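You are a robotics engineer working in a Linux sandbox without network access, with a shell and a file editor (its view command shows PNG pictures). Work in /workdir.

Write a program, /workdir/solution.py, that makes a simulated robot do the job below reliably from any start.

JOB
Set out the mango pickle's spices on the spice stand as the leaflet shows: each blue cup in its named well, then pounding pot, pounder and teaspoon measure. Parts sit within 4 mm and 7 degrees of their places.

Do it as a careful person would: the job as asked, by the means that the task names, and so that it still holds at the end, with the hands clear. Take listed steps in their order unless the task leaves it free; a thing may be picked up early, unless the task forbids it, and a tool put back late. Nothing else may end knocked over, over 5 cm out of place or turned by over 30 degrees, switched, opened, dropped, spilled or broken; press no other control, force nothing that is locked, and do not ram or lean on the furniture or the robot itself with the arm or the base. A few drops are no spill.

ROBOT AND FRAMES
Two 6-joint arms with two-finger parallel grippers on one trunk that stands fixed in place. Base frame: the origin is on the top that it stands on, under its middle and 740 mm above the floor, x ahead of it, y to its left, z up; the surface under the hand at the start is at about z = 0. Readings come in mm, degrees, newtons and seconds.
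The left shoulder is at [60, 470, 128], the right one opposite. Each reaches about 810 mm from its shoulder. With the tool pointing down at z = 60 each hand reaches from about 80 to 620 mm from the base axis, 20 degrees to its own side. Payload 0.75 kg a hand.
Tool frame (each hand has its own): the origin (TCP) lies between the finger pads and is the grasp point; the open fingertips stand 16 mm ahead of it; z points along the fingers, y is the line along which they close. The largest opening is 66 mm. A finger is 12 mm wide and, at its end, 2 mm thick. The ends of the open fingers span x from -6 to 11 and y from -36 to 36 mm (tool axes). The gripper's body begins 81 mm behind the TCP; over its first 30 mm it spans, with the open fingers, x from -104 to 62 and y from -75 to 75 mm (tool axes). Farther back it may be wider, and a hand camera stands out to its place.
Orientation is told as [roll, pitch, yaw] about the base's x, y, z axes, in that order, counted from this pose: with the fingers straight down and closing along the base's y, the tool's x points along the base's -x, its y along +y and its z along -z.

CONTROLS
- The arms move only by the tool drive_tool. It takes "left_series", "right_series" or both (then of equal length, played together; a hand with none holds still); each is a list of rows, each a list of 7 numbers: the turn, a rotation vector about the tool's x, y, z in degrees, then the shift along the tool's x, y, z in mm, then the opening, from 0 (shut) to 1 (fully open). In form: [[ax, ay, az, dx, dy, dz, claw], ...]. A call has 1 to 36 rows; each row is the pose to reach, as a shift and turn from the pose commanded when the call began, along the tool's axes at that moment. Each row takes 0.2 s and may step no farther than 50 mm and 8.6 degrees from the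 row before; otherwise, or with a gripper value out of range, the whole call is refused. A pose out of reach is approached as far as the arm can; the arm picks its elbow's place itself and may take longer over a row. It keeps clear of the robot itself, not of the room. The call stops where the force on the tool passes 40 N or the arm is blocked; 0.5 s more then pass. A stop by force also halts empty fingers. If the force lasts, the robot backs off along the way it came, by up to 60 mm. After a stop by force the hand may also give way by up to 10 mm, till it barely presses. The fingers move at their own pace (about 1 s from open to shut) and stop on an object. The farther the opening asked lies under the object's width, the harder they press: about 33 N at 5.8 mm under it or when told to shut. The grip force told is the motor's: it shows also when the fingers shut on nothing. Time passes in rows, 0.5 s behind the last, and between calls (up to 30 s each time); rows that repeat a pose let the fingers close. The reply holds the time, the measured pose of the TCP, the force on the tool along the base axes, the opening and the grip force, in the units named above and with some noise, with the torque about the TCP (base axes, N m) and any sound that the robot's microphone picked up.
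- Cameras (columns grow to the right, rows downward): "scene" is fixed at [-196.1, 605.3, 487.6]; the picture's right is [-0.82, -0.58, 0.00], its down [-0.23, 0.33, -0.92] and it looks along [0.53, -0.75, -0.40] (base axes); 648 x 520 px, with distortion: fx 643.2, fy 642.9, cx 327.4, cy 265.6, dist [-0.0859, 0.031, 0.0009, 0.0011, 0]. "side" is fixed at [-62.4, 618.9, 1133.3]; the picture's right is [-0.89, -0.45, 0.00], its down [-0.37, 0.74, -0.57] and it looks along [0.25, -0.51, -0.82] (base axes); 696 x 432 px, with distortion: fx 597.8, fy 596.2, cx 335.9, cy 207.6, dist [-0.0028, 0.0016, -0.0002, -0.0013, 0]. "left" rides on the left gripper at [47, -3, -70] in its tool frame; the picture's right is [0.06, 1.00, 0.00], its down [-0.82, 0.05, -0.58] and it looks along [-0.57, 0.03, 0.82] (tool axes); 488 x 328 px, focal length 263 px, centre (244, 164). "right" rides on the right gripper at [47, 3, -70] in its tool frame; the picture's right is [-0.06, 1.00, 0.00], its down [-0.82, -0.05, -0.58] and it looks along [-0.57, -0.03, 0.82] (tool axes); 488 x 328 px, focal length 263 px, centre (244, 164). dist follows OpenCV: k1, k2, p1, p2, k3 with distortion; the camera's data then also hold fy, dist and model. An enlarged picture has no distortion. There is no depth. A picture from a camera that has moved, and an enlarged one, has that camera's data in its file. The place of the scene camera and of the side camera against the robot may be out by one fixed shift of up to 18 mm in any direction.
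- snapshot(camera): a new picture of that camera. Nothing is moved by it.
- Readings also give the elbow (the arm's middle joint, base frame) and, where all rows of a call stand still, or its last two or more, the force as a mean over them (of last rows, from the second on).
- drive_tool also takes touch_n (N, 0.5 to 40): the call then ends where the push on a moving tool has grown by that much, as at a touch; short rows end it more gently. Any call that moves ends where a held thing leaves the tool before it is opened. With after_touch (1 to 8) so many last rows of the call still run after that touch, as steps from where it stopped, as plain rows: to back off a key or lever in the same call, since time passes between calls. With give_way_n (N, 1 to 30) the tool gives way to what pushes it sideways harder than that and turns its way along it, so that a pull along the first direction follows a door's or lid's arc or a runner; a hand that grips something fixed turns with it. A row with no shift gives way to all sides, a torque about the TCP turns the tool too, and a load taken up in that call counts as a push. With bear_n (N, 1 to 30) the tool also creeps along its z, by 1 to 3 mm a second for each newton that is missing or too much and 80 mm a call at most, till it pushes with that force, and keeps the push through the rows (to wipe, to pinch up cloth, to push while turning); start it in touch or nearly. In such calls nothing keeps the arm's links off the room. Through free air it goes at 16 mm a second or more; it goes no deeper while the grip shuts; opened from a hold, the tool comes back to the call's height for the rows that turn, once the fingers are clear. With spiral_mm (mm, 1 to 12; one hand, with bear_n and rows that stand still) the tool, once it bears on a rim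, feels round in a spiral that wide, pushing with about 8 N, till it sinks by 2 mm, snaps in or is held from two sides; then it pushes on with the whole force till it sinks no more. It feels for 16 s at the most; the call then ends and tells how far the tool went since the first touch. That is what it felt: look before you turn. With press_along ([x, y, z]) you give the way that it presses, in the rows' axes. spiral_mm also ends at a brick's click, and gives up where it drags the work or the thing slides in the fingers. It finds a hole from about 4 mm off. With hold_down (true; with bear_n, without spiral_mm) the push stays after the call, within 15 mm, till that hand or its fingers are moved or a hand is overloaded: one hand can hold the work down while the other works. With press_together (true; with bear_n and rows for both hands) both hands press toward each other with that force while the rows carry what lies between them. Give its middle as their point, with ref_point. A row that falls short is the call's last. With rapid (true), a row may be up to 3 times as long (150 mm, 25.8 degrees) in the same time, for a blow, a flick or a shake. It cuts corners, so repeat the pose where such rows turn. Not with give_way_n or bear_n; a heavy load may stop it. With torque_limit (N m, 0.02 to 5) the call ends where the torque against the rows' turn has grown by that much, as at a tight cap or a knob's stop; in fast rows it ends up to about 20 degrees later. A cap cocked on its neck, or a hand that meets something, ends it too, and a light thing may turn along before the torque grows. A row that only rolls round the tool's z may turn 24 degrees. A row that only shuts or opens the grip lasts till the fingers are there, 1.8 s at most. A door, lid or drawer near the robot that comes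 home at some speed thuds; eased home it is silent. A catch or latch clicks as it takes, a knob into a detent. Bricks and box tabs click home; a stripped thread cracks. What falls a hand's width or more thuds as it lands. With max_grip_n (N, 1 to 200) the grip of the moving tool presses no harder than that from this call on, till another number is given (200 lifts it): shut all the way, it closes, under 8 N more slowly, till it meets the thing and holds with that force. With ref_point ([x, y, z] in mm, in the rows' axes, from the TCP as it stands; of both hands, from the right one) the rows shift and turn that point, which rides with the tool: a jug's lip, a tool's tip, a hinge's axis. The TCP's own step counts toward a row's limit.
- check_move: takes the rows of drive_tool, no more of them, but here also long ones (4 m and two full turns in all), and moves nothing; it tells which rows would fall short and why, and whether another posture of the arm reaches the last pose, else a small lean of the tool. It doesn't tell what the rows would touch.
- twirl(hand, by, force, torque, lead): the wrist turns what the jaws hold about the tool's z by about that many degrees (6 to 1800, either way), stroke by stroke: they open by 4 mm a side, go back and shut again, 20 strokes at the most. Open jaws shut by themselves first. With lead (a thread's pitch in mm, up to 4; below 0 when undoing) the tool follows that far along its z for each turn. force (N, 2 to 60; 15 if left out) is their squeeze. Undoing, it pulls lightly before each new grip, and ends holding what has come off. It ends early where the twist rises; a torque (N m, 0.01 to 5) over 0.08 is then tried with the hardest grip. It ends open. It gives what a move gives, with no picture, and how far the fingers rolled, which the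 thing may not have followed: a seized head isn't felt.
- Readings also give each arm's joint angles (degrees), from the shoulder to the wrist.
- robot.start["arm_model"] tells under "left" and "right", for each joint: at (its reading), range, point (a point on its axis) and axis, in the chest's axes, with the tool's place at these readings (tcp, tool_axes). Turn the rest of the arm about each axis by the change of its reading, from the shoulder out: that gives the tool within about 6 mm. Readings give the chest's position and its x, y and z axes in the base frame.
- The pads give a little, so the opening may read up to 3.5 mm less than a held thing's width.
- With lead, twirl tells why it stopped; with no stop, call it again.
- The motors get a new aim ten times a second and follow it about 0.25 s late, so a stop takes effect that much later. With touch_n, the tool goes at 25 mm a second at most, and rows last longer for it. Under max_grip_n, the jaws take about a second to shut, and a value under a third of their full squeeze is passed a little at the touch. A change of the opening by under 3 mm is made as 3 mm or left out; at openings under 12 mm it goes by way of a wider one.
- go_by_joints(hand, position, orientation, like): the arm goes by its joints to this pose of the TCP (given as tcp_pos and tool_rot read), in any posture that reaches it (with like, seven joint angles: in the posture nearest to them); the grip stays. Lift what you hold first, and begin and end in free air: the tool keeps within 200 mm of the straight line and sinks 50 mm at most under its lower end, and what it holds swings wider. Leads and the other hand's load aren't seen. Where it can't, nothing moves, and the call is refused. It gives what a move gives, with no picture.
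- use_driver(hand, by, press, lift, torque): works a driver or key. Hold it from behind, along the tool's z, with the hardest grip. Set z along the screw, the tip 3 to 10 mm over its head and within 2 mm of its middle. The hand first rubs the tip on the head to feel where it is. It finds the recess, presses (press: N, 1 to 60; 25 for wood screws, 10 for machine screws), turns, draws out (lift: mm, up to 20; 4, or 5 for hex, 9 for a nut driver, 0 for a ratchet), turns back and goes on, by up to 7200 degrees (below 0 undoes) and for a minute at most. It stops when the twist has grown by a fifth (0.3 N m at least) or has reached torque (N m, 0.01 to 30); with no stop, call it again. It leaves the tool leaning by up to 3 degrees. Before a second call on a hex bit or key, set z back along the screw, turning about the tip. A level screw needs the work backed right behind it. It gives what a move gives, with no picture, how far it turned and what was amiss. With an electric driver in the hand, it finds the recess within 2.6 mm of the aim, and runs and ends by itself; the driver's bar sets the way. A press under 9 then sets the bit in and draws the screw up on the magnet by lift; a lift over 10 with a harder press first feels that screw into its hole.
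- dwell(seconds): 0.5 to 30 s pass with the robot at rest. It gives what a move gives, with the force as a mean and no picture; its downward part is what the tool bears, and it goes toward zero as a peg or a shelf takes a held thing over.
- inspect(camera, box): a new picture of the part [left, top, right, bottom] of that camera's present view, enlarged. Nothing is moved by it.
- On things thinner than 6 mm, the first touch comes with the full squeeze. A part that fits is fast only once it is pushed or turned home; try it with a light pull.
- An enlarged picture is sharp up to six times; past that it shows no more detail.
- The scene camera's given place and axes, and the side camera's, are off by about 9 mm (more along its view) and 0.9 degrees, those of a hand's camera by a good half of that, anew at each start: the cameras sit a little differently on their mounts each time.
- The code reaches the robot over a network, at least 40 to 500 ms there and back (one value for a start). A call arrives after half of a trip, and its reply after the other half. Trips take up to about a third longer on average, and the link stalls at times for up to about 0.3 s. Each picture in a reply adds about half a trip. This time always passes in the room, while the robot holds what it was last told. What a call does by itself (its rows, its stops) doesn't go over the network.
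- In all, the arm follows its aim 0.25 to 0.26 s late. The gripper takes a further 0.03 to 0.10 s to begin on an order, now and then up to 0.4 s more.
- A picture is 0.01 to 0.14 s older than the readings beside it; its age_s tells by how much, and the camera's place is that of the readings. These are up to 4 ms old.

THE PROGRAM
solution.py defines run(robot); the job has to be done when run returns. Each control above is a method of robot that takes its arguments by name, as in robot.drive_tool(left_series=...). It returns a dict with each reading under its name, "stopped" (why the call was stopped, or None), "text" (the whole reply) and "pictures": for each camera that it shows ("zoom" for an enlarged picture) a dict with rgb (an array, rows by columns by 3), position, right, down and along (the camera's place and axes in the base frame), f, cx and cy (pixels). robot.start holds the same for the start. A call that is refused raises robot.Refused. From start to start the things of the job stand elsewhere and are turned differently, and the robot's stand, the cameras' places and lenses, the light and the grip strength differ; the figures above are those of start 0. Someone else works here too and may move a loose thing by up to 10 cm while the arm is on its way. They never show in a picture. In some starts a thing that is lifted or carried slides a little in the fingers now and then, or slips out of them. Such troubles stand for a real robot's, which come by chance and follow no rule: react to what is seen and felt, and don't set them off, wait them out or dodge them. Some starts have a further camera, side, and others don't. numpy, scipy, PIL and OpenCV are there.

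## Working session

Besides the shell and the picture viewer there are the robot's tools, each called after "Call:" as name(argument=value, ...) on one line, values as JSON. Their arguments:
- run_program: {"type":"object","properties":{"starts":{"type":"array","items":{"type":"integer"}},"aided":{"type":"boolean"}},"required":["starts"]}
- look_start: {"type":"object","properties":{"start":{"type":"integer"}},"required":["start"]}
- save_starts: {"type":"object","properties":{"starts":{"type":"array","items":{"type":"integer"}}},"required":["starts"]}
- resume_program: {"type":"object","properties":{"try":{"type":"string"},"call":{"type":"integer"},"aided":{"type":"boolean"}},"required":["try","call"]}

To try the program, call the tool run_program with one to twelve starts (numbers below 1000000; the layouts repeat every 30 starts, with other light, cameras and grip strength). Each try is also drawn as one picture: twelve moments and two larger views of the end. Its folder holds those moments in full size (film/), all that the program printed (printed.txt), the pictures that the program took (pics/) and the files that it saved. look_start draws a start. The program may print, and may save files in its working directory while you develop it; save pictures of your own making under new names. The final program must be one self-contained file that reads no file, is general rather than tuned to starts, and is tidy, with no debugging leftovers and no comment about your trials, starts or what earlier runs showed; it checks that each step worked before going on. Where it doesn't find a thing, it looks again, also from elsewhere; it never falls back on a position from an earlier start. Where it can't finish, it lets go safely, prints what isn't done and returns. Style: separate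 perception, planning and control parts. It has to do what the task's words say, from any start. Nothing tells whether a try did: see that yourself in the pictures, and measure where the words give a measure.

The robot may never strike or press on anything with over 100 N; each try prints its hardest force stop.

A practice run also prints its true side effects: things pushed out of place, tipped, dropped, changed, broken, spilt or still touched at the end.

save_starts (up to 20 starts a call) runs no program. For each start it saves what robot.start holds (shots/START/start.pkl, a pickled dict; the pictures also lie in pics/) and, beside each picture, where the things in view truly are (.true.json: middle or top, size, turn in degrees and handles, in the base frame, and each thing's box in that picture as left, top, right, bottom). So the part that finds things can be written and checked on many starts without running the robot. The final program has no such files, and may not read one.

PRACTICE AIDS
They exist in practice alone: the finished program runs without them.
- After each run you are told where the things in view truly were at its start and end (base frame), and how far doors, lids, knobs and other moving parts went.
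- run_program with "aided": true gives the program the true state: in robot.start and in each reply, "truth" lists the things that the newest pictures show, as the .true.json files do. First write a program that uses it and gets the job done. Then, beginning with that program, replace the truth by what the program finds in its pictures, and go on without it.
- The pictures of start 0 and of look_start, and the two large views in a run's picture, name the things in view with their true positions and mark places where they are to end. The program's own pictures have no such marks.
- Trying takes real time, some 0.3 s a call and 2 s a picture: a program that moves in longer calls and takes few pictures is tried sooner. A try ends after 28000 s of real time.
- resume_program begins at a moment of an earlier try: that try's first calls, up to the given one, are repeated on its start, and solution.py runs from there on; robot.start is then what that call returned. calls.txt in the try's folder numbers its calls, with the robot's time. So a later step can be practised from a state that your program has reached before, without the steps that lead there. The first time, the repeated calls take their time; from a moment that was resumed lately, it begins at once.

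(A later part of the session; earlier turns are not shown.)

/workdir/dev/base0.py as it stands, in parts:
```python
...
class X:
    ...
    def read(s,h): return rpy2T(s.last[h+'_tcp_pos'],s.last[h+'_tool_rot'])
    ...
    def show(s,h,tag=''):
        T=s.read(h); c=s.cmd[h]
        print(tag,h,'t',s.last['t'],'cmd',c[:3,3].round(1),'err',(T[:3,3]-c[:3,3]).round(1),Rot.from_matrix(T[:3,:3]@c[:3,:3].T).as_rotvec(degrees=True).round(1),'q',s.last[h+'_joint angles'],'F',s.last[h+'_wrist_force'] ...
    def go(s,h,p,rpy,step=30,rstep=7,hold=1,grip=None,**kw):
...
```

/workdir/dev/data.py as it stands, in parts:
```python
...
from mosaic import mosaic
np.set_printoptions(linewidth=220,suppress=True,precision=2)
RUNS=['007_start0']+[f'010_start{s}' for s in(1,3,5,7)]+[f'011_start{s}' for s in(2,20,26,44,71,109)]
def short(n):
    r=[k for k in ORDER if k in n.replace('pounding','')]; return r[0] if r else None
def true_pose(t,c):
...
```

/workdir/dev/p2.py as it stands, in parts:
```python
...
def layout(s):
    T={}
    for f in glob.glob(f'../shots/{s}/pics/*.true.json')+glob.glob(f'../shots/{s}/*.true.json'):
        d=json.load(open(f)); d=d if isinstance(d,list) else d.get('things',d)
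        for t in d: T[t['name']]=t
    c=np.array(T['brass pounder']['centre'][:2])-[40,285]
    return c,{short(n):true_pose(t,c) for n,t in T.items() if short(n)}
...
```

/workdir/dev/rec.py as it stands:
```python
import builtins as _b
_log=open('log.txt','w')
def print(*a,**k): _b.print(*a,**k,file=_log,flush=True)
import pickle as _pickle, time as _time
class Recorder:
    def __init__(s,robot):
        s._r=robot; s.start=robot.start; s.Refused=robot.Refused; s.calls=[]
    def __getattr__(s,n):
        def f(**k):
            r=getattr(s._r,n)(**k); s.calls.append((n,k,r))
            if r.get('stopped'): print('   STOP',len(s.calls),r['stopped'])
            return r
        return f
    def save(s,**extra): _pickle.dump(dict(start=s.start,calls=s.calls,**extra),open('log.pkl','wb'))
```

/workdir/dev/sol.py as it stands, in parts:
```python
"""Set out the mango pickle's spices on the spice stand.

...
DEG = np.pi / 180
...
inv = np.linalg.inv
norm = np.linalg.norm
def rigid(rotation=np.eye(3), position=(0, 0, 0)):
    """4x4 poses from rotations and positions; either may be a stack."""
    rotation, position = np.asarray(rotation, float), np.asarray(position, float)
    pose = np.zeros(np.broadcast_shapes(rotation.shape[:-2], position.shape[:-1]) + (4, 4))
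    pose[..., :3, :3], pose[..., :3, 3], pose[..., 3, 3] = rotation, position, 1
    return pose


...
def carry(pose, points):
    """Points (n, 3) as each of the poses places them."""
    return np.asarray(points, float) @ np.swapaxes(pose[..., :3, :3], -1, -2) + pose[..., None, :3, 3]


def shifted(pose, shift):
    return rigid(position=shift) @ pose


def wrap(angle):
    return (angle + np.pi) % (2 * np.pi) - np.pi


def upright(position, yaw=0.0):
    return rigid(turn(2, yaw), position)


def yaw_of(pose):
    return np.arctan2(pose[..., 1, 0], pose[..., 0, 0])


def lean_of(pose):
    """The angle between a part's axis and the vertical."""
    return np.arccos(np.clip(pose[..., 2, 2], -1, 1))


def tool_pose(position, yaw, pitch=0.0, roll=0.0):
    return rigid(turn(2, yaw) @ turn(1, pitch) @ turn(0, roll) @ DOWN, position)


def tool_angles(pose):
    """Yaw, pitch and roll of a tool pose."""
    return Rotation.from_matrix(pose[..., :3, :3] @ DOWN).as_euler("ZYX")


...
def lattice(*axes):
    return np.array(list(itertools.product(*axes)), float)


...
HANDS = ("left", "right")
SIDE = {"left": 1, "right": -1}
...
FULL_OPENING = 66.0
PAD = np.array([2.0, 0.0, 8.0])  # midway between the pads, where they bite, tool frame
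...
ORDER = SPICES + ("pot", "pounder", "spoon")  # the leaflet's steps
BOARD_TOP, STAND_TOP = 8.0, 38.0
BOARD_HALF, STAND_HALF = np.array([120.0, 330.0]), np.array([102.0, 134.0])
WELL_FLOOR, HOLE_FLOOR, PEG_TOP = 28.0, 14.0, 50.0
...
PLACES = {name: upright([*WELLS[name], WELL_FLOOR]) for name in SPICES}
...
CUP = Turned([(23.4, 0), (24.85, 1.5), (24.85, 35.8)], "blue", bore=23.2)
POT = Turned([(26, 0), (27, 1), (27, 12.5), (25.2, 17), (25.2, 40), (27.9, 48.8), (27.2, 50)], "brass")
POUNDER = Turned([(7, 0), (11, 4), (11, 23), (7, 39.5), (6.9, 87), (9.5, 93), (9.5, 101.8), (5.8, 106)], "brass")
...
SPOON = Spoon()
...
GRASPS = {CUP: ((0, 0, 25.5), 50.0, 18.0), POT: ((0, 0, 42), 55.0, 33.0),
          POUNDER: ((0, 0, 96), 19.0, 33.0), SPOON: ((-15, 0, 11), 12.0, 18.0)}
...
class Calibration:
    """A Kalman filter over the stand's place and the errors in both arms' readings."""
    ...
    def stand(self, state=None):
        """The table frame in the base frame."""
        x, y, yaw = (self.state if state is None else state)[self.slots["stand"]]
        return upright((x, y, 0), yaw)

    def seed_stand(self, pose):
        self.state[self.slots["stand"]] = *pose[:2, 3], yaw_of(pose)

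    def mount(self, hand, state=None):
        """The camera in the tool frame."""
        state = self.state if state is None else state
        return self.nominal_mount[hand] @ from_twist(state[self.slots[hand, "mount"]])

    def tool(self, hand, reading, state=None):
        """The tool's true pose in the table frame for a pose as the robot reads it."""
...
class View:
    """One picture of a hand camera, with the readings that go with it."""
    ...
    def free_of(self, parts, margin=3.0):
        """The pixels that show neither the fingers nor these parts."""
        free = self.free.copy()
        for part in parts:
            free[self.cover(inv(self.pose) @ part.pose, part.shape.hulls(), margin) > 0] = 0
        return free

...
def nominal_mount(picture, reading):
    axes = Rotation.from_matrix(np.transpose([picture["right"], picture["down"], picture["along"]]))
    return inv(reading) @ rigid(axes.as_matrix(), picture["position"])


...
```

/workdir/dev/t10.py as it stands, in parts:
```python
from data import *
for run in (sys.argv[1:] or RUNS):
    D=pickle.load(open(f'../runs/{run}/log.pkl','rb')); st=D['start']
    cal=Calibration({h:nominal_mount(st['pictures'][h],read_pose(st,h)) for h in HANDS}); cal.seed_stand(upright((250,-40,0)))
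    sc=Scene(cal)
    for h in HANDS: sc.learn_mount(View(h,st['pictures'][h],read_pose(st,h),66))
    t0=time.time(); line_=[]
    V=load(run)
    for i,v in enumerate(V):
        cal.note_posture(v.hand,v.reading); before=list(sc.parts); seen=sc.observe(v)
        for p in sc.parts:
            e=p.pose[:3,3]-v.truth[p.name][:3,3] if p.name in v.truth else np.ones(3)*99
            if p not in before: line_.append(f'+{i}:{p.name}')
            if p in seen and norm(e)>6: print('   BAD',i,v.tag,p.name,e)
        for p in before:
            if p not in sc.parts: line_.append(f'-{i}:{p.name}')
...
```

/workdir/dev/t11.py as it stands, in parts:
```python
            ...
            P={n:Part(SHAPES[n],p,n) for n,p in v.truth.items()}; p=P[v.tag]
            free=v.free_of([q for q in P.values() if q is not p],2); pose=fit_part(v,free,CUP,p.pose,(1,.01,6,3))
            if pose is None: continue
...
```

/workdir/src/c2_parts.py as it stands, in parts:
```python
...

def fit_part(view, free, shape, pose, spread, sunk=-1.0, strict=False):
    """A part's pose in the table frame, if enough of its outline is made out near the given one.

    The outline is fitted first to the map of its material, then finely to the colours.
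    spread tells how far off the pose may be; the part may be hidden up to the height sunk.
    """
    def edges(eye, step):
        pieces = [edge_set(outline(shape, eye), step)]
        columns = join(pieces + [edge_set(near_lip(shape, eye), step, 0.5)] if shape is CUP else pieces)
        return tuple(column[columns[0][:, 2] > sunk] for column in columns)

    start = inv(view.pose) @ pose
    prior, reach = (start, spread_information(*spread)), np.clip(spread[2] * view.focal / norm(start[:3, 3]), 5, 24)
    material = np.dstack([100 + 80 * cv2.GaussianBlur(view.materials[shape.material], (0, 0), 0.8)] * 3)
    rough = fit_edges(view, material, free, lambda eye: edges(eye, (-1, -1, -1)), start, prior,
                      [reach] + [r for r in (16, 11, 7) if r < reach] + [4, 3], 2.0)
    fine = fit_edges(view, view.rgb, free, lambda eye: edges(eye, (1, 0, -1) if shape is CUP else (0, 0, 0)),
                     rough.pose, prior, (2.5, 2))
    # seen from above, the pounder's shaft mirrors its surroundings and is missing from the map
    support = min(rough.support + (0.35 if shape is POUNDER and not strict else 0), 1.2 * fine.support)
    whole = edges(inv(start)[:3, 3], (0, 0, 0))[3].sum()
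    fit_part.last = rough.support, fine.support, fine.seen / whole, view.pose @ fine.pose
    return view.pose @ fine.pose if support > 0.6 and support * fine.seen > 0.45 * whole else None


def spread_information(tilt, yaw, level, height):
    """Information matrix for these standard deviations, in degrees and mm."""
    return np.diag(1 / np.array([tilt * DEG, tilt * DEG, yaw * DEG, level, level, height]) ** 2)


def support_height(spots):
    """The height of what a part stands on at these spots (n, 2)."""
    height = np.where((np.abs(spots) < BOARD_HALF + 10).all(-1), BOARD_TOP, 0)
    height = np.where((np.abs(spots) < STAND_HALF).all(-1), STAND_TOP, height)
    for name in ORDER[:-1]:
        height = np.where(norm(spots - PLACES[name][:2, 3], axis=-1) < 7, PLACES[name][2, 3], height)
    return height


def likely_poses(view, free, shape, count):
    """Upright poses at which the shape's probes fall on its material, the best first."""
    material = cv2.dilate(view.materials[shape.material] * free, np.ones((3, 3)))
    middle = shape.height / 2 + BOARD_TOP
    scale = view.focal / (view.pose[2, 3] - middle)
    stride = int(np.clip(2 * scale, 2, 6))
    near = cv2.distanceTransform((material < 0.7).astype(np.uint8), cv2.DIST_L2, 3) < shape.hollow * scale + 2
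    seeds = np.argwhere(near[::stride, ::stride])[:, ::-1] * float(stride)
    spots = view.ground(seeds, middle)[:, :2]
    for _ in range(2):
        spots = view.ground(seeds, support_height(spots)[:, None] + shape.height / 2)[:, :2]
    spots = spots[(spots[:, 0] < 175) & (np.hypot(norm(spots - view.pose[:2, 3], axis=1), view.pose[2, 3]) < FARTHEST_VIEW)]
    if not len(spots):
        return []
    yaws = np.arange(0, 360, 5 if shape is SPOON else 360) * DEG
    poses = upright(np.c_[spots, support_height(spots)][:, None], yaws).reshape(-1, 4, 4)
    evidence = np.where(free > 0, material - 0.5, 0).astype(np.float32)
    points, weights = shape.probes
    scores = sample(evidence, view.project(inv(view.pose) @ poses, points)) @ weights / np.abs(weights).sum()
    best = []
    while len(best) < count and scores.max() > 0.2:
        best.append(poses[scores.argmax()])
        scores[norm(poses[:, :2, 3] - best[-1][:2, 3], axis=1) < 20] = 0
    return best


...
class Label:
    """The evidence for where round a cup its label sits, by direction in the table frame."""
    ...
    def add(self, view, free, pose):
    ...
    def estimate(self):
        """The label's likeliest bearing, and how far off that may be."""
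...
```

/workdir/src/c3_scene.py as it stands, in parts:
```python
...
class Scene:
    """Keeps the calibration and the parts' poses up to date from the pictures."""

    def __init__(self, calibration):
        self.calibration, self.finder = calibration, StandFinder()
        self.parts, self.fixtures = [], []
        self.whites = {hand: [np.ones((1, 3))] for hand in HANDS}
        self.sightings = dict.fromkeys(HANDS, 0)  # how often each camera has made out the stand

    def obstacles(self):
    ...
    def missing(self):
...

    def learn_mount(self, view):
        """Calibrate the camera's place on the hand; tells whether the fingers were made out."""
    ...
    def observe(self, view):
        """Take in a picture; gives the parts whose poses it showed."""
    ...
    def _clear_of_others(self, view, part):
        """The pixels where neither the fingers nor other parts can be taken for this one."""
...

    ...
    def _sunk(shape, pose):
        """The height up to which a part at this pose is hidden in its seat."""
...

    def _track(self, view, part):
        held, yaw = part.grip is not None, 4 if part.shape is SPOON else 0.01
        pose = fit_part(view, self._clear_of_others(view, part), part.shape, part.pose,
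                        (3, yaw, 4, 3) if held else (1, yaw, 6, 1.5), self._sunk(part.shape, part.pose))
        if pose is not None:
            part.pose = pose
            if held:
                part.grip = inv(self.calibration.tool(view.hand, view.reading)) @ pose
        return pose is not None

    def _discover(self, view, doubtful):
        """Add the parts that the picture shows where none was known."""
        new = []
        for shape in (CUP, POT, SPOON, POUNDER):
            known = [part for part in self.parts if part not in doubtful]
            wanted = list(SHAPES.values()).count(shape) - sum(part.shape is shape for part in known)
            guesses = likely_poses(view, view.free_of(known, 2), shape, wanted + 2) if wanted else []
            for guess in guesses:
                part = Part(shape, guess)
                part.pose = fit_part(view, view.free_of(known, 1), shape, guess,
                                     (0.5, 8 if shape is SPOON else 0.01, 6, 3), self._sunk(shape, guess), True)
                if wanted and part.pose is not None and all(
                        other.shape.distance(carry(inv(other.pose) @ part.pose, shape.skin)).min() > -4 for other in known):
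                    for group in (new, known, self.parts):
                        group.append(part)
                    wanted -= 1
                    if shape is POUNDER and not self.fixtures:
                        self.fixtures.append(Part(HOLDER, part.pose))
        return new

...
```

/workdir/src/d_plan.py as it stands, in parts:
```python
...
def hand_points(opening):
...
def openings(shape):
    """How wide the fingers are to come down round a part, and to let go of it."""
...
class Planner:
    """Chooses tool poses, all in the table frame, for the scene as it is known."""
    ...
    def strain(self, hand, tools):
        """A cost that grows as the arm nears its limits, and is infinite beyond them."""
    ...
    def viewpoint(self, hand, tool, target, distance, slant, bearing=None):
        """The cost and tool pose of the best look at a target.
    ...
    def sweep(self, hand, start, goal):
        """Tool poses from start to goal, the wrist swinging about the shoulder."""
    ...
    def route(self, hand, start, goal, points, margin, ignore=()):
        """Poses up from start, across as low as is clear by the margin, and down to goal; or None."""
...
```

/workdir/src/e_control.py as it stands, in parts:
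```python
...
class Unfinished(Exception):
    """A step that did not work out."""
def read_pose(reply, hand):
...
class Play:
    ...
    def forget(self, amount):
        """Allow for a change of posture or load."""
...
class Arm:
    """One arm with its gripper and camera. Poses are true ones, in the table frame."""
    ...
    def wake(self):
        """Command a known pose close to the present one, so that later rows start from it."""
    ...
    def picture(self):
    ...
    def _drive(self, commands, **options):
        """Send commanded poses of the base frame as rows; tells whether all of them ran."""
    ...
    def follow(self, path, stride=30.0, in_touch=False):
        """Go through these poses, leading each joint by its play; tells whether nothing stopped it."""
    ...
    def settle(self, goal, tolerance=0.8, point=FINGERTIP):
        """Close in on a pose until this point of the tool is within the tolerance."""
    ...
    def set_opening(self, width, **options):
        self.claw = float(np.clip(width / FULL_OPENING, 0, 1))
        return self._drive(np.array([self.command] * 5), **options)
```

```bash
cd /workdir && python - <<'E'
s=open('src/c2_parts.py').read()
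s=s.replace('def fit_part(view, free, shape, pose, spread, sunk=-1.0, strict=False):','def fit_part(view, free, shape, pose, information, sunk=-1.0, strict=False):')
s=s.replace("    spread tells how far off the pose may be; the part may be hidden up to the height sunk.","    The part may be hidden up to the height sunk.")
s=s.replace("prior, reach = (start, spread_information(*spread)), np.clip(spread[2] * view.focal / norm(start[:3, 3]), 5, 24)",
 "prior = start, information + np.diag([0, 0, 0 if shape is SPOON else 1e8, 0, 0, 0])\n    reach = np.clip(6 * view.focal / norm(start[:3, 3]), 5, 16)")
s=s.replace("[reach] + [r for r in (16, 11, 7) if r < reach] + [4, 3]","[reach] + [r for r in (11, 7) if r < reach] + [4, 3]")
a=s.index('def spread_information'); b=s.index('def support_height')
s=s[:a]+'''def spread_information(turns, shifts):
    """Information matrix for these standard deviations, in degrees and mm."""
    return np.diag(1 / np.r_[np.multiply(turns, DEG), shifts] ** 2)


STANDING = spread_information((1, 1, 8), (6, 6, 2))


def held_information(grip):
    """How far a held part may be from this pose: it can slide and swing only between the pads."""
    axes = grip[:3, :3]
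    to_pads = np.block([[axes, 0 * axes], [np.cross(grip[:3, 3] - PAD, axes.T).T, axes]])
    return to_pads.T @ spread_information((1, 5, 1), (3, 0.7, 3)) @ to_pads


'''+s[b:]
open('src/c2_parts.py','w').write(s)

s=open('src/c3_scene.py').read()
a=s.index('    def _track'); b=s.index('    def _discover')
s=s[:a]+'''    def _track(self, view, part):
        held = part.grip is not None
        pose = fit_part(view, self._clear_of_others(view, part), part.shape, part.pose,
                        held_information(part.grip) if held else STANDING, self._sunk(part.shape, part.pose))
        if pose is None:
            return False
        part.pose = pose if held else straightened(part.shape, pose)
        if held:
            part.grip = inv(self.calibration.tool(view.hand, view.reading)) @ pose
        return True

'''+s[b:]
s=s.replace('''                part.pose = fit_part(view, view.free_of(known, 1), shape, guess,
                                     (0.5, 8 if shape is SPOON else 0.01, 6, 3), self._sunk(shape, guess), True)
''','''                part.pose = fit_part(view, view.free_of(known, 1), shape, guess, STANDING, self._sunk(shape, guess), True)
''')
open('src/c3_scene.py','w').write(s)
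s=open('src/c2_parts.py').read()
s=s.replace('''def likely_poses''','''def straightened(shape, pose):
    """The pose set upright about the grasp point, if it leans no more than a fit may err."""
    point = np.array(GRASPS[shape][0], float)
    level = upright(carry(pose, [point])[0], yaw_of(pose)) @ rigid(position=-point)
    return level if lean_of(pose) < 3 * DEG else pose


def likely_poses''')
open('src/c2_parts.py','w').write(s)

s=open('src/e_control.py').read()
s=s.replace('''        return self._drive(np.array([self.command] * 5), **options)
''','''        return self._drive(np.array([self.command] * 6), **options)
''')
open('src/e_control.py','w').write(s)
E
cat > src/f_job.py <<'E'


# ======================================================================================
# The job
# ======================================================================================

STAND_GUESSES = ((250, -40, 0), (170, 0, 0), (340, -80, 0), (250, 60, 0), (250, -140, 0))  # base frame


def raised(pose, height):
    return shifted(pose, (0, 0, height))


class Job:
    def __init__(self, robot):
        start = robot.start
        self.calibration = Calibration({hand: nominal_mount(start["pictures"][hand], read_pose(start, hand))
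                                        for hand in HANDS})
        self.calibration.seed_stand(upright(STAND_GUESSES[0]))
        self.scene = Scene(self.calibration)
        self.planner = Planner(self.calibration, self.scene)
        self.arms = {hand: Arm(robot, hand, self.calibration) for hand in HANDS}
        self.mounted = {hand: self.scene.learn_mount(View(hand, start["pictures"][hand], arm.reading, arm.opening))
                        for hand, arm in self.arms.items()}
        self.active = None

    # ---- Moving and looking ----

    def rest_pose(self, hand):
        return inv(self.calibration.stand()) @ tool_pose((330, 430 * SIDE[hand], 250), 0)

    def use(self, hand):
        """This hand's arm, once the other is out of its way; with None, both rest."""
        if self.active not in (None, hand):
            self.go(self.arms[self.active], self.rest_pose(self.active))
        self.active = hand
        return self.arms.get(hand)

    def go(self, arm, goal, part=None):
        """Take the hand, with the part if it holds one, to a pose by a clear route."""
        points = hand_points(arm.opening)
        if part:
            points = np.vstack([points, carry(part.grip, part.shape.skin)])
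        path = self.planner.route(arm.hand, arm.pose, goal, points, 10, [part])
        if path is None:
            raise Unfinished("there is no clear route")
        if not arm.follow(path, 20 if part else 30):
            raise Unfinished(f"the arm was stopped: {arm.reply['stopped']}")

    def look(self, arm):
        view = arm.picture()
        if not self.mounted[arm.hand]:
            self.mounted[arm.hand] = self.scene.learn_mount(view)
        return self.scene.observe(view)

    def view(self, target, distance, slant, bearing=None, hands=HANDS):
        """Look at a point with the hand that does so best; gives the parts seen."""
        options = {hand: self.planner.viewpoint(hand, self.arms[hand].pose, np.array(target), distance, slant, bearing)
                   for hand in hands}
        hand = min(hands, key=lambda hand: options[hand][0] + (0 if hand == self.active else 2))
        if not np.isfinite(options[hand][0]):
            return []
        arm = self.use(hand)
        self.go(arm, options[hand][1])
        return self.look(arm)

    # ---- Getting to know the scene ----

    def prepare(self):
        for hand, arm in self.arms.items():
            arm.wake()
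            arm.follow(self.planner.sweep(hand, arm.pose, self.rest_pose(hand)))
        self.find_stand()
        for hand in ("left", "right")[::-1]:
            self.calibrate(hand)
            self.view((0, 230 * SIDE[hand], 20), 330, 10 * DEG, np.pi, [hand])
            self.view((0, 230 * SIDE[hand], 20), 300, 30 * DEG, -90 * DEG * SIDE[hand], [hand])

    def find_stand(self):
        for hand, guess in itertools.product(("right", "left"), STAND_GUESSES):
            arm = self.use(hand)
            goal = inv(self.calibration.stand()) @ tool_pose(np.add(guess, (0, -10, 260)), 0, 20 * DEG)
            if np.isfinite(self.planner.strain(hand, goal)):
                self.go(arm, goal)
                self.look(arm)
                if self.scene.sightings[hand]:
                    return
        raise Unfinished("the spice stand was not found")

    def calibrate(self, hand):
        """Look at the stand from several sides, till this arm's errors are known."""
        for slant, bearing in ((15, None), (30, 120), (30, 60), (20, 150), (20, 90), (10, 180), (35, 100)):
            self.view((0, 0, STAND_TOP), 250 if slant < 30 else 220, slant * DEG,
                      bearing and bearing * DEG * SIDE[hand], [hand])
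            if self.scene.sightings[hand] >= 3 and self.mounted[hand] and bearing not in (None, 120):
                return
        raise Unfinished(f"the {hand} hand could not be calibrated")

    def search(self):
        """Look round till every part's whereabouts are known."""
        spots = lattice((-60, 60), (230, -230, 0), (20,))
        for (slant, bearing), spot in itertools.product(((15, None), (30, 90), (30, -90), (30, 180)), spots):
            if not self.scene.missing():
                return
            self.view(spot, 270, slant * DEG, bearing and bearing * DEG)

    def read_label(self, cup):
        """Walk the camera round a cup till it is clear which way its label faces."""
        for offset in (0, 0, 40, -40, 80, -80, 180):
            bearing, doubt = cup.label.estimate()
            if doubt < 2.2 * DEG:
                return
            if not cup.label.evidence.any():
                bearing = yaw_of(cup.pose) + np.pi
            if cup not in self.view(carry(cup.pose, [(0, 0, 24)])[0], 150, 38 * DEG, bearing + offset * DEG):
                if cup not in self.scene.parts:
                    raise Unfinished("the cup is no longer where it was")
        if cup.label.estimate()[1] > 6 * DEG:
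            raise Unfinished("the cup's label was not made out")

    # ---- Picking and placing ----

    def pick(self, arm, part, hold):
        name, planned, (point, width, squeeze) = part.name, part.pose, GRASPS[part.shape]
        if abs(arm.opening - openings(part.shape)[0]) > 3:
            arm.set_opening(openings(part.shape)[0])
        clear = part.shape.height - point[2] + 20
        self.go(arm, raised(planned @ hold, clear))
        for height in (clear, 0):
            arm.settle(raised(part.pose @ hold, height), 1.0)
            if part not in self.look(arm) or part.name != name:
                raise Unfinished("the part is not where it was")
            if norm(carry(part.pose @ hold, [PAD]) - carry(planned @ hold, [PAD])) > 12:
                raise Unfinished("the part has moved")
            if not arm.settle(raised(part.pose @ hold, height), 1.0):
                raise Unfinished("the hand met something")
        arm.set_opening(0, max_grip_n=squeeze)
        if not width - 6 < arm.opening < width + 4:
            raise Unfinished("the fingers did not close on the part")
        part.grip, part.label = inv(hold), Label()
        arm.play.forget(0.2 * DEG)

    def align(self, arm, part, goal):
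        """Bring the held part to a pose by sight."""
        for _ in range(4):
            self.look(arm)
            if norm((part.pose - goal)[:2, 3]) < 0.7 and abs((part.pose - goal)[2, 3]) < 1.5:
                return
            if not arm.settle(goal @ inv(part.grip), 0.5, part.grip[:3, 3]):
                raise Unfinished("the part met something")

    def put(self, arm, part, place):
        mouth = PEG_TOP if part.shape is SPOON else STAND_TOP
        depth = mouth - place[2, 3] if (np.abs(place[:2, 3]) < STAND_HALF).all() else 0
        self.go(arm, raised(place, depth + 12) @ inv(part.grip), part)
        for _ in range(3):
            self.align(arm, part, raised(place, depth + 5))
            arm.follow([raised(place, -1) @ inv(part.grip)], 4, in_touch=True)
            self.look(arm)
            if part.pose[2, 3] < place[2, 3] + 3:
                break
            arm.follow([raised(place, depth + 8) @ inv(part.grip)], 8, in_touch=True)
        self.let_go(arm, part)

    def let_go(self, arm, part):
        arm.set_opening(openings(part.shape)[1])
        part.grip = None
        arm.play.forget(0.2 * DEG)
        arm.follow([raised(arm.pose, part.shape.height - GRASPS[part.shape][0][2] + 22)], 12)
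        self.look(arm)
        arm.set_opening(FULL_OPENING)

    def in_place(self, part):
        place = PLACES[part.name]
        return (norm((part.pose - place)[:2, 3]) < 3 and abs((part.pose - place)[2, 3]) < 4.5 and lean_of(part.pose) < 5 * DEG
                and (part.shape in (POT, POUNDER) or abs(wrap(yaw_of(part.pose) - yaw_of(place))) < 3.5 * DEG))

    def set_out(self, name):
        for _ in range(8):
            try:
                self.search()
                part = self.scene.part(name)
                if part is None:
                    raise Unfinished("the part was not found")
                if part.shape is CUP:
                    self.read_label(part)
                if self.in_place(part):
                    return
                hop = self.planner.hop(part)
                if not np.isfinite(hop.cost):
                    raise Unfinished("no hand can take it there")
                arm = self.use(hop.hand)
                self.pick(arm, part, hop.hold)
                self.put(arm, part, hop.place)
            except Unfinished as trouble:
                print(name, trouble)
                self.recover()
        raise Unfinished(f"the {name} is not in its place")

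    def recover(self):
        arm = self.arms.get(self.active)
        if arm:
            arm.set_opening(FULL_OPENING)
            for part in self.scene.parts:
                part.grip = None
            arm.follow([raised(arm.pose, 40)], 12)

    def do(self):
        self.prepare()
        for name in ORDER:
            self.set_out(name)
        self.use(None)


def run(robot):
    Job(robot).do()
E
cat > dev/trace.py <<'E'
class Traced(Job):
    def __init__(s,robot):
        s.robot=robot; s.views=[]; s.c=None; s.truth={}; super().__init__(robot)
    def _truth(s):
        for n,k,r in [(0,0,s.robot.start)]+s.robot.calls[-3:]:
            for t in r.get('truth') or []:
                if t['name']=='spice stand' or t['name']=='spice work board': s.c=np.array(t['centre'][:2])
                elif t['name']=='brass pounder' and s.c is None: s.c=np.array(t['centre'][:2])-[40,285]
                nm=[n for n in ORDER if n in t['name'].replace('pounding','')]
                if nm: s.truth[nm[0]]=t
    def look(s,arm):
        import sys,copy
        view=arm.picture()
        if not s.mounted[arm.hand]: s.mounted[arm.hand]=s.scene.learn_mount(view)
        before=[(p.name,p.pose,p.grip) for p in s.scene.parts]
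        seen=s.scene.observe(view); s._truth(); d,f,_=s.scene.last; fr=sys._getframe(1); tag=fr.f_code.co_name
        if tag=='view': tag=fr.f_back.f_code.co_name
        s.views.append(dict(tag=tag,name=getattr(s,'now',''),hand=arm.hand,call=len(s.robot.calls)-1,reading=view.reading,opening=view.opening,pose=view.pose,mount=s.calibration.mount(arm.hand),stand=s.calibration.stand(),tool=arm.pose,before=before,after=[(p.name,p.pose,p.grip,p in seen) for p in s.scene.parts],white=np.median(np.concatenate(s.scene.whites[arm.hand]),0),ok=True))
        p=s.scene.part(getattr(s,'now','')); x=''
        if p:
            x=f'{"S" if p in seen else "-"} {p.pose[:3,3]} yaw {yaw_of(p.pose)/DEG:.1f} lean {lean_of(p.pose)/DEG:.1f}'
            if p.shape is CUP and p.grip is None: x+=f' lab {p.label.estimate()[1]/DEG:.1f}'
            if p.grip is not None: x+=f' pad {carry(p.grip,[GRASPS[p.shape][0]])[0]-PAD}'
            t=s.truth.get(p.name)
            if t and s.c is not None: x+=f' | err {carry(p.pose,[(0,0,p.shape.height/2)])[0]-t["centre"]+np.r_[s.c,0]} z {t["foot_top_z"][0]} yaw {wrap((t["yaw"]+(180 if p.shape is SPOON else 90))*DEG)/DEG:.0f} tilt {t["tilt"]}'
        print(f'{len(s.views)-1:3d} c{len(s.robot.calls)} {arm.hand[0]} {tag:10s} reg',None if f is None else f'{f.seen:.0f}/{f.support:.2f}',f'n{len(s.scene.parts)} w{arm.opening:.1f}',x)
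        return seen
    def set_out(s,name):
        s.now=name; print('==',name); return super().set_out(name)
    def pick(s,arm,part,hold):
        print(' pick',arm.hand,part.name,'tool',tool_angles(part.pose@hold)/DEG); super().pick(arm,part,hold); print(' held',arm.opening,arm.reply[arm.hand+'_grasp_force'])
    def put(s,arm,part,place):
        print(' put',place[:3,3],'tool',tool_angles(place@inv(part.grip))/DEG); super().put(arm,part,place)
def run(robot):
    robot=Recorder(robot); job=Traced(robot)
    try: job.do()
    finally: robot.save(views=job.views,c=job.c); _b.print('pictures',len(job.views),'calls',len(robot.calls),'t',round(robot.calls[-1][2].get('t',0)))
E
sed -i 's/precision=2/precision=1/' dev/rec.py; python build.py dev/rec.py dev/trace.py; cd dev; sed -i 's/(1,.01,6,3)/STANDING/' t11.py; python t10.py 011_start26 010_start1 2>&1 | sed 's/np.float64//g'
```

```text
   BAD 16 survey pot [-1.65 -5.21 -5.08]
011_start26 0.13s +0:turmeric +0:pot +1:spoon +2:mustard +2:hing +3:salt +4:chilli +18:pounder -20:hing ?20:hing +21:hing
      [('turmeric', (-1.0), (1.0)), ('spoon', (-0.3), (179.5)), ('mustard', (-2.0), (2.0)), ('salt', (-0.5), (2.5)), ('chilli', (-33.0), (53.0)), ('hing', (0.5), (0.5))]
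   BAD 3 survey chilli [-104.26  475.62    0.1 ]
   BAD 9 chilli spoon [ 8.15 -2.45 -2.78]
   BAD 10 pot spoon [ 6.43 -4.3  -3.93]
010_start1 0.14s +0:turmeric +0:mustard +1:pot +3:chilli +3:hing +4:chilli +4:spoon +18:pounder
      [('turmeric', (-0.5), (1.5)), ('mustard', (-0.5), (0.5)), ('salt', (-0.0), (4.0)), ('hing', (0.5), (1.5)), ('chilli', (0.5), (0.5)), ('spoon', (-0.3), (179.5))]
```

Call:
run_program(starts=[5], aided=true)

```text
start 5: the program crashed; ended at 497 s after 282 calls; force stops 0; side effects: none; picture: runs/012_start5/film.png
truly, at the start (base frame, mm): turmeric cup middle [70.0, -246.0, 26.0], turned -168.0 degrees; chilli cup middle [165.0, -300.0, 26.0], turned 72.0 degrees; hing cup middle [88.0, 289.0, 26.0], turned -126.0 degrees; mustard cup middle [238.0, 183.0, 26.0], turned -128.0 degrees; salt cup middle [121.0, 184.0, 26.0], turned -97.0 degrees; brass pounding pot middle [159.0, -209.0, 33.0], turned -73.0 degrees; brass pounder middle [220.0, 268.0, 61.0], turned -90.0 degrees; teaspoon measure middle [276.0, -262.0, 16.0], turned -90.0 degrees; spice stand leaflet middle [452.0, -72.0, 133.0], turned -92.0 degrees
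truly, at the end (base frame, mm): turmeric cup middle [158.0, 78.0, 48.0], turned -88.0 degrees; chilli cup middle [219.0, 46.0, 48.0], turned -89.0 degrees; hing cup middle [244.0, -17.0, 48.0], turned -89.0 degrees; mustard cup middle [220.0, -81.0, 48.0], turned -91.0 degrees; salt cup middle [158.0, -113.0, 48.0], turned -90.0 degrees; brass pounding pot middle [148.0, -17.0, 55.0], turned -73.0 degrees; brass pounder middle [220.0, 268.0, 61.0], turned -90.0 degrees; teaspoon measure middle [276.0, -261.0, 16.0], turned -90.0 degrees; spice stand middle [180.0, -17.0, 29.0], turned -90.0 degrees; spice work board middle [180.0, -17.0, 14.0], turned -90.0 degrees; spice stand leaflet middle [452.0, -72.0, 133.0], turned -92.0 degrees
pictures 75 calls 282 t 497
Traceback (most recent call last):
  File "solution.py", line 1584, in run
    try: job.do()
         ~~~~~~^^
  File "solution.py", line 1525, in do
    self.set_out(name)
    ~~~~~~~~~~~~^^^^^^
  File "solution.py", line 1577, in set_out
    s.now=name; print('==',name); return super().set_out(name)
                                         ~~~~~~~~~~~~~~~^^^^^^
  File "solution.py", line 1512, in set_out
    raise Unfinished(f"the {name} is not in its place")
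<run_path>.Unfinished: the pounder is not in its place
```

```bash
cd /workdir && cat runs/012_start5/log.txt
```

```text
  0 c6 r find_stand reg 231/0.95 n3 w65.9 
  1 c8 r calibrate  reg 266/0.89 n4 w65.9 
  2 c10 r calibrate  reg 264/0.86 n4 w65.9 
  3 c12 r calibrate  reg 265/0.89 n4 w65.9 
  4 c14 r prepare    reg 49/0.98 n6 w65.9 
  5 c16 r prepare    reg 34/0.60 n6 w65.9 
  6 c19 l calibrate  reg 220/0.91 n6 w65.9 
  7 c21 l calibrate  reg 263/0.87 n6 w65.9 
  8 c23 l calibrate  reg 265/0.88 n6 w65.9 
  9 c25 l prepare    reg 170/0.92 n7 w65.9 
 10 c27 l prepare    reg 39/0.85 n8 w65.9 
== turmeric
 pick right turmeric tool [-2.80000000e+01 -2.00000000e+01  1.59027734e-15]
 11 c32 r pick       reg 10/0.76 n8 w65.9 S [-111.28002817 -229.57425628    6.4367997 ] yaw -78.5 lean 0.0 lab 0.5 | err [-1.28002817 -0.57425628 -1.6632003 ] z 8.0 yaw -78 tilt 0
 12 c38 r pick       reg 0/0.00 n8 w65.9 S [-110.64232625 -229.74631276    6.6496019 ] yaw -79.0 lean 0.0 lab 0.0 | err [-0.64232625 -0.74631276 -1.4503981 ] z 8.0 yaw -78 tilt 0
 held 49.3 15.9
 put [-21.96526753  95.47410196  28.        ] tool [ 5.00000000e+01 -2.00000000e+01 -3.18055468e-15]
 13 c43 r align      reg 70/0.85 n7 w49.3 S [-21.70002586  94.90740362  54.29612709] yaw -0.2 lean 0.3 pad [ 0.02082719 -0.00468594 -1.28829455] | err [ 0.37193959  0.82793872 -2.80419397] z 56.0 yaw 1 tilt 0
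 14 c45 r align      reg 68/0.89 n7 w49.3 S [-21.76595358  95.5075308   42.73072717] yaw -0.2 lean 0.3 pad [ 5.27860733e-04 -1.16276360e-02 -1.27057525e+00] | err [ 0.30974184  0.44005827 -2.36956005] z 45.0 yaw 1 tilt 0
 15 c47 r put        reg 62/0.89 n8 w49.3 - [-22.1718115   95.99977558  28.08101428] yaw -0.1 lean 0.2 pad [ 5.27860733e-04 -1.16276360e-02 -1.27057525e+00] | err [-0.13506602  0.93287903 -2.01914844] z 30.0 yaw 2 tilt 0
 16 c50 r let_go     reg 78/0.82 n8 w60.2 S [-22.22071252  95.78358664  27.58334562] yaw 1.0 lean 0.0 lab 0.0 | err [-0.22071252  0.78358664 -2.51665438] z 30.0 yaw 2 tilt 0
== chilli
 17 c53 r read_label reg 76/0.68 n8 w65.9 S [ -15.40028486 -282.91093492    6.04322466] yaw 161.0 lean 0.0 lab 2.0 | err [-0.40028486  0.08906508 -2.05677534] z 8.0 yaw 162 tilt 0
 pick right chilli tool [91. 20.  0.]
 18 c56 r pick       reg 0/0.00 n8 w65.9 S [ -15.86982013 -282.90196167    5.48240351] yaw 161.0 lean 0.0 lab 2.0 | err [-0.86982013  0.09803833 -2.61759649] z 8.0 yaw 162 tilt 0
 19 c58 r pick       reg 0/0.00 n8 w65.9 S [ -15.85423134 -282.7651339     5.61683704] yaw 161.0 lean 0.0 lab 2.0 | err [-0.85423134  0.2348661  -2.48316296] z 8.0 yaw 162 tilt 0
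 held 49.3 16.2
 put [39.34190325 64.23653821 28.        ] tool [-7.00000000e+01  2.00000000e+01 -6.36110936e-15]
 20 c62 r align      reg 94/0.89 n8 w49.3 S [37.68646032 65.42977274 54.04267241] yaw 0.2 lean 1.4 pad [-0.29284306 -0.19857024 -0.89863179] | err [ 0.43404672 -0.2167515  -2.06259813] z 56.0 yaw 1 tilt 1
 21 c68 r align      reg 91/0.87 n8 w49.3 S [39.03929349 63.74665803 43.22957708] yaw -0.1 lean 0.2 pad [-0.23028226 -0.18884358 -0.95767071] | err [-0.03078     0.73987077 -2.87056136] z 45.0 yaw 1 tilt 1
 22 c70 r put        reg 86/0.92 n8 w49.3 S [39.47445188 63.39662879 27.78769915] yaw 0.0 lean 0.6 pad [-0.26238176 -0.17996463 -0.89527516] | err [ 0.2984454   0.45091179 -2.3132485 ] z 30.0 yaw 1 tilt 1
 23 c73 r let_go     reg 129/0.96 n8 w60.2 S [39.14748827 63.51871914 27.32567872] yaw 0.0 lean 0.0 lab 179.5 | err [ 0.14748827  0.51871914 -2.77432128] z 30.0 yaw 1 tilt 0
 24 c76 r read_label reg 136/0.88 n8 w65.9 S [39.25169582 63.63766872 27.61073992] yaw 2.0 lean 0.0 lab 2.0 | err [ 0.25169582  0.63766872 -2.48926008] z 30.0 yaw 1 tilt 0
== hing
 25 c80 l read_label reg 5/1.00 n8 w65.9 S [-92.08573863 306.39825032   6.18111401] yaw 0.0 lean 0.0 lab 43.0 | err [-0.08573863  0.39825032 -1.91888599] z 8.0 yaw -36 tilt 0
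 26 c83 l read_label reg 18/0.62 n8 w65.9 S [-92.42158503 305.43979965   5.8205175 ] yaw -36.5 lean 0.0 lab 3.5 | err [-0.42158503 -0.56020035 -2.2794825 ] z 8.0 yaw -36 tilt 0
 27 c85 l read_label reg 0/0.00 n8 w65.9 S [-92.21591384 306.87867423   5.33224444] yaw -37.5 lean 0.0 lab 0.5 | err [-0.21591384  0.87867423 -2.76775556] z 8.0 yaw -36 tilt 0
 pick left hing tool [-117.5    0.     0. ]
 28 c88 l pick       reg 0/0.00 n8 w65.9 S [-92.74664923 306.74203801   5.26826518] yaw -37.5 lean 0.0 lab 0.5 | err [-0.74664923  0.74203801 -2.83173482] z 8.0 yaw -36 tilt 0
 29 c91 l pick       reg 0/0.00 n8 w65.9 S [-92.80244788 306.9455817    5.36222713] yaw -37.5 lean 0.0 lab 0.5 | err [-0.80244788  0.9455817  -2.73777287] z 8.0 yaw -36 tilt 0
 held 48.6 15.4
 put [64.  0. 28.] tool [-80.   0.   0.]
 30 c96 l align      reg 50/0.91 n8 w48.6 S [63.42650873 -1.54193702 55.91559225] yaw -0.0 lean 1.5 pad [-0.43432337 -0.03279503 -0.82173988] | err [ 0.1958536  -0.13524492 -2.19051494] z 58.0 yaw 1 tilt 1
 31 c102 l align      reg 49/0.91 n8 w48.6 S [63.95234976  0.3406686  42.85001667] yaw 0.1 lean 0.4 pad [-0.46877068 -0.02774327 -0.74183672] | err [ 0.06894799  0.29731074 -2.2504156 ] z 45.0 yaw 1 tilt 1
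 32 c104 l put        reg 49/0.72 n8 w48.6 S [64.33044112 -0.97473048 28.21957239] yaw 0.2 lean 0.5 pad [-0.64053514 -0.04288006 -0.53245743] | err [ 0.2700662   0.15244398 -2.88098121] z 31.0 yaw 1 tilt 1
 33 c107 l let_go     reg 62/0.91 n8 w59.8 S [64.12823551 -0.70240582 26.83303909] yaw 0.2 lean 0.0 lab 179.5 | err [ 0.12823551 -0.70240582 -3.26696091] z 30.0 yaw 1 tilt 0
 34 c110 l read_label reg 163/0.80 n8 w65.6 S [63.97627477 -0.41368723 27.28338479] yaw 0.2 lean 0.0 lab 50.0 | err [-0.02372523 -0.41368723 -2.81661521] z 30.0 yaw 1 tilt 0
 35 c113 l read_label reg 93/0.87 n8 w65.6 S [63.99355477 -0.45131043 28.06209341] yaw 2.0 lean 0.0 lab 1.0 | err [-0.00644523 -0.45131043 -2.03790659] z 30.0 yaw 1 tilt 0
== mustard
 pick left mustard tool [-120.  -10.    0.]
 36 c120 l pick       reg 72/0.72 n8 w65.6 S [ 57.90416543 200.01169731   5.81075228] yaw -39.5 lean 0.0 lab 0.5 | err [-0.09583457  0.01169731 -2.28924772] z 8.0 yaw -38 tilt 0
 37 c125 l pick       reg 32/0.70 n8 w65.6 S [ 57.56972562 199.92205365   5.42772383] yaw -36.5 lean 0.0 lab 0.5 | err [-0.43027438 -0.07794635 -2.67227617] z 8.0 yaw -38 tilt 0
 held 48.6 16.0
 put [ 39.34190325 -64.23653821  28.        ] tool [-80. -10.   0.]
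 38 c129 l align      reg 65/0.89 n8 w48.6 S [ 39.15638897 -62.93378758  52.81624447] yaw -0.3 lean 2.6 pad [-0.46755561 -0.00093974  0.4962206 ] | err [ 0.30911616 -0.71905651 -2.3016408 ] z 53.0 yaw -2 tilt 3
 39 c135 l align      reg 64/0.89 n8 w48.6 S [ 39.93095579 -64.53947194  42.98906114] yaw 0.1 lean 0.1 pad [-0.5220867  -0.02461207  0.61691015] | err [-0.10154995 -0.51697147 -2.11098251] z 45.0 yaw -1 tilt 1
 40 c137 l put        reg 62/0.93 n8 w48.6 S [ 40.24211349 -65.12109597  27.67046735] yaw 0.1 lean 0.6 pad [-0.79475696  0.00852819  1.05353722] | err [ 0.14078709 -0.97480665 -2.43041724] z 30.0 yaw -1 tilt 0
 41 c140 l let_go     reg 72/0.90 n8 w59.5 S [ 40.05715511 -64.47866081  27.44395366] yaw 1.0 lean 0.0 lab 1.0 | err [ 0.05715511 -0.47866081 -2.65604634] z 30.0 yaw -1 tilt 0
== salt
 pick left salt tool [-116.5  -20.     0. ]
 42 c147 l pick       reg 38/0.28 n8 w65.6 S [-59.12668833 201.05609262   6.20715864] yaw -6.5 lean 0.0 lab 1.5 | err [-0.12668833  0.05609262 -1.89284136] z 8.0 yaw -7 tilt 0
 43 c151 l pick       reg 29/0.21 n8 w65.6 S [-59.44622439 200.82096131   5.72491436] yaw -7.0 lean 0.0 lab 2.0 | err [-0.44622439 -0.17903869 -2.37508564] z 8.0 yaw -7 tilt 0
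 held 49.0 15.5
 put [-21.96526753 -95.47410196  28.        ] tool [-110.  -20.    0.]
 44 c154 l align      reg 18/0.72 n8 w49.0 S [-23.28757875 -96.8182836   54.79785769] yaw 0.2 lean 1.1 pad [-1.43501804  0.05270447 -0.14207732] | err [-0.3358729  -0.47776521 -2.30544667] z 56.0 yaw 0 tilt 1
 45 c160 l align      reg 24/0.90 n8 w49.0 S [-22.77590368 -95.17346138  41.29534643] yaw 0.1 lean 0.3 pad [-1.44096482 -0.00613314 -0.17777592] | err [ 0.32756179 -1.18442067 -1.80495595] z 43.0 yaw 0 tilt 0
 46 c166 l align      reg 24/0.90 n8 w49.0 S [-22.55335747 -95.70022958  43.06565314] yaw -0.1 lean 0.1 pad [-1.43872217 -0.01002213 -0.15021063] | err [ 0.48161049 -0.69563807 -2.0343816 ] z 45.0 yaw -1 tilt 0
 47 c168 l put        reg 24/1.00 n8 w49.0 S [-21.73255182 -96.937332    28.10236313] yaw 0.1 lean 0.1 pad [-1.48886838  0.05641619 -0.0587404 ] | err [ 0.29712365 -0.91603124 -1.99767414] z 30.0 yaw 0 tilt 0
 48 c171 l let_go     reg 20/0.82 n8 w60.2 S [-21.71958718 -96.68138977  27.97323812] yaw 0.1 lean 0.0 lab 179.5 | err [ 0.28041282 -0.68138977 -2.12676188] z 30.0 yaw 0 tilt 0
 49 c176 r read_label reg 91/0.57 n8 w65.9 S [-21.96042195 -95.83958523  27.00258649] yaw 6.5 lean 0.0 lab 14.5 | err [ 0.03957805  0.16041477 -3.09741351] z 30.0 yaw 0 tilt 0
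 50 c178 r read_label reg 96/0.87 n8 w65.9 S [-21.45787909 -96.26854983  27.22965924] yaw 1.5 lean 0.0 lab 2.5 | err [ 0.54212091 -0.26854983 -2.87034076] z 30.0 yaw 0 tilt 0
 51 c180 r read_label reg 91/0.75 n8 w65.9 S [-21.88134514 -96.45342459  27.66683391] yaw -0.5 lean 0.0 lab 0.5 | err [ 0.11865486 -0.45342459 -2.43316609] z 30.0 yaw 0 tilt 0
== pot
 pick right pot tool [49.9997042  0.         0.       ]
 52 c182 r pick       reg 43/0.76 n8 w65.9 S [ -20.97951642 -191.95417684    6.38985951] yaw -0.0 lean 0.0 | err [ 0.02048358  0.04582316 -1.61014049] z 8.0 yaw 17 tilt 0
 53 c188 r pick       reg 11/0.36 n8 w65.9 S [ -21.09236003 -191.68931258    6.48961   ] yaw -0.0 lean 0.0 | err [-0.09236003  0.31068742 -1.51039   ] z 8.0 yaw 17 tilt 0
 held 51.8 33.3
 put [-32.   0.  28.] tool [49.9997042  0.         0.       ]
 54 c191 r align      reg 62/0.90 n8 w51.8 S [-34.64869265   0.23596649  49.53029465] yaw 0.2 lean 0.2 pad [-0.40989109  0.02184498 -0.3657397 ] | err [ 0.2570462   0.23512316 -0.46988307] z 50.0 yaw 17 tilt 0
 55 c197 r align      reg 58/0.91 n8 w51.8 S [-31.62974958  -0.70508257  42.57807778] yaw 0.1 lean 0.3 pad [-0.42446312  0.03512455 -0.28408158] | err [ 0.32203882 -0.59354697 -0.42221752] z 43.0 yaw 17 tilt 0
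 56 c199 r align      reg 61/0.90 n8 w51.8 S [-32.01720414   0.21014391  42.49322815] yaw 0.1 lean 0.0 pad [-0.41414685  0.03324544 -0.29677096] | err [-0.00633636  0.2174277  -0.50677527] z 43.0 yaw 17 tilt 0
 57 c201 r put        reg 53/0.92 n8 w51.8 S [-32.60197579  -1.04573565  29.86935095] yaw -0.1 lean 1.4 pad [-0.14318251  0.04217583 -0.89897969] | err [-0.18822258 -0.61240741 -0.13782938] z 30.0 yaw 17 tilt 0
 58 c204 r let_go     reg 83/0.89 n8 w64.6 S [-31.81029068  -0.20260991  30.08255195] yaw -0.1 lean 0.0 | err [ 0.18970932 -0.20260991  0.08255195] z 30.0 yaw 17 tilt 0
== pounder
 pick left pounder tool [-10.00211444   0.           0.        ]
 59 c209 l pick       reg 10/0.95 n8 w43.5 S [ 39.95831433 285.30187459   6.14401323] yaw -0.0 lean 0.0 | err [-0.04168567  0.30187459 -1.85598677] z 8.0 yaw 0 tilt 0
 60 c213 l pick       reg 6/1.00 n8 w43.5 S [ 39.86259026 285.43681555   6.15908671] yaw -0.0 lean 0.0 | err [-0.13740974  0.43681555 -1.84091329] z 8.0 yaw 0 tilt 0
 held 18.2 33.1
 put [-78.  78.  14.] tool [-10.00211444   0.           0.        ]
pounder there is no clear route
 pick left pounder tool [-10.00042752   0.           0.        ]
 61 c220 l pick       reg 10/1.00 n8 w43.5 S [ 39.80303175 285.56947834   6.34584021] yaw -0.0 lean 0.0 | err [-0.19696825  0.56947834 -1.65415979] z 8.0 yaw 0 tilt 0
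 62 c222 l pick       reg 6/1.00 n8 w43.5 S [ 39.77691324 285.54979102   6.0973015 ] yaw -0.0 lean 0.0 | err [-0.22308676  0.54979102 -1.9026985 ] z 8.0 yaw 0 tilt 0
 held 18.2 32.6
 put [-78.  78.  14.] tool [-10.00042752   0.           0.        ]
pounder there is no clear route
 pick left pounder tool [-10.00494523   0.           0.        ]
 63 c228 l pick       reg 10/1.00 n8 w42.9 S [ 40.03973317 285.41946045   6.17736489] yaw -0.0 lean 0.0 | err [ 0.03973317  0.41946045 -1.82263511] z 8.0 yaw 0 tilt 0
 64 c230 l pick       reg 6/1.00 n8 w42.9 S [ 39.9773192  285.57666667   6.04171884] yaw -0.0 lean 0.0 | err [-0.0226808   0.57666667 -1.95828116] z 8.0 yaw 0 tilt 0
 held 18.2 32.8
 put [-78.  78.  14.] tool [-10.00494523   0.           0.        ]
pounder there is no clear route
 pick left pounder tool [-10.0111892   0.          0.       ]
 65 c236 l pick       reg 10/1.00 n8 w42.9 S [ 40.10649804 285.47700992   5.97640464] yaw -0.0 lean 0.0 | err [ 0.10649804  0.47700992 -2.02359536] z 8.0 yaw 0 tilt 0
 66 c238 l pick       reg 6/1.00 n8 w42.9 S [ 39.87467583 285.57049253   6.31906616] yaw -0.0 lean 0.0 | err [-0.12532417  0.57049253 -1.68093384] z 8.0 yaw 0 tilt 0
 held 18.2 32.9
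 put [-78.  78.  14.] tool [-10.0111892   0.          0.       ]
pounder there is no clear route
 pick left pounder tool [-10.0131614   0.          0.       ]
 67 c247 l pick       reg 10/1.00 n8 w42.9 S [ 39.87497736 285.46517022   6.27320119] yaw -0.0 lean 0.0 | err [-0.12502264  0.46517022 -1.72679881] z 8.0 yaw 0 tilt 0
 68 c249 l pick       reg 6/1.00 n8 w42.9 S [ 39.95065992 285.52445327   6.40547233] yaw -0.0 lean 0.0 | err [-0.04934008  0.52445327 -1.59452767] z 8.0 yaw 0 tilt 0
 held 18.2 33.0
 put [-78.  78.  14.] tool [-10.0131614   0.          0.       ]
pounder there is no clear route
 pick left pounder tool [-10.01252013   0.           0.        ]
 69 c256 l pick       reg 10/1.00 n8 w42.9 S [ 39.9115425  285.55127092   6.13277523] yaw -0.0 lean 0.0 | err [-0.0884575   0.55127092 -1.86722477] z 8.0 yaw 0 tilt 0
 70 c260 l pick       reg 6/1.00 n8 w42.9 S [ 40.2273008  285.65832687   5.60353994] yaw -0.0 lean 0.0 | err [ 0.2273008   0.65832687 -2.39646006] z 8.0 yaw 0 tilt 0
 held 18.2 33.0
 put [-78.  78.  14.] tool [-10.01252013   0.           0.        ]
pounder there is no clear route
 pick left pounder tool [-10.01469305   0.           0.        ]
 71 c268 l pick       reg 10/1.00 n8 w42.6 S [ 40.00900908 285.61879057   5.86569888] yaw -0.0 lean 0.0 | err [ 0.00900908  0.61879057 -2.13430112] z 8.0 yaw 0 tilt 0
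 72 c270 l pick       reg 6/1.00 n8 w42.6 S [ 39.8862472  285.37573942   5.99829226] yaw -0.0 lean 0.0 | err [-0.1137528   0.37573942 -2.00170774] z 8.0 yaw 0 tilt 0
 held 18.2 33.0
 put [-78.  78.  14.] tool [-10.01469305   0.           0.        ]
pounder there is no clear route
 pick left pounder tool [-10.01865723   0.           0.        ]
 73 c276 l pick       reg 10/1.00 n8 w42.6 S [ 39.82154986 285.6459327    6.17600365] yaw -0.0 lean 0.0 | err [-0.17845014  0.6459327  -1.82399635] z 8.0 yaw 0 tilt 0
 74 c279 l pick       reg 6/0.92 n8 w42.6 S [ 39.75615212 285.52417901   6.22491075] yaw -0.0 lean 0.0 | err [-0.24384788  0.52417901 -1.77508925] z 8.0 yaw 0 tilt 0
 held 18.2 33.2
 put [-78.  78.  14.] tool [-10.01865723   0.           0.        ]
pounder there is no clear route
```

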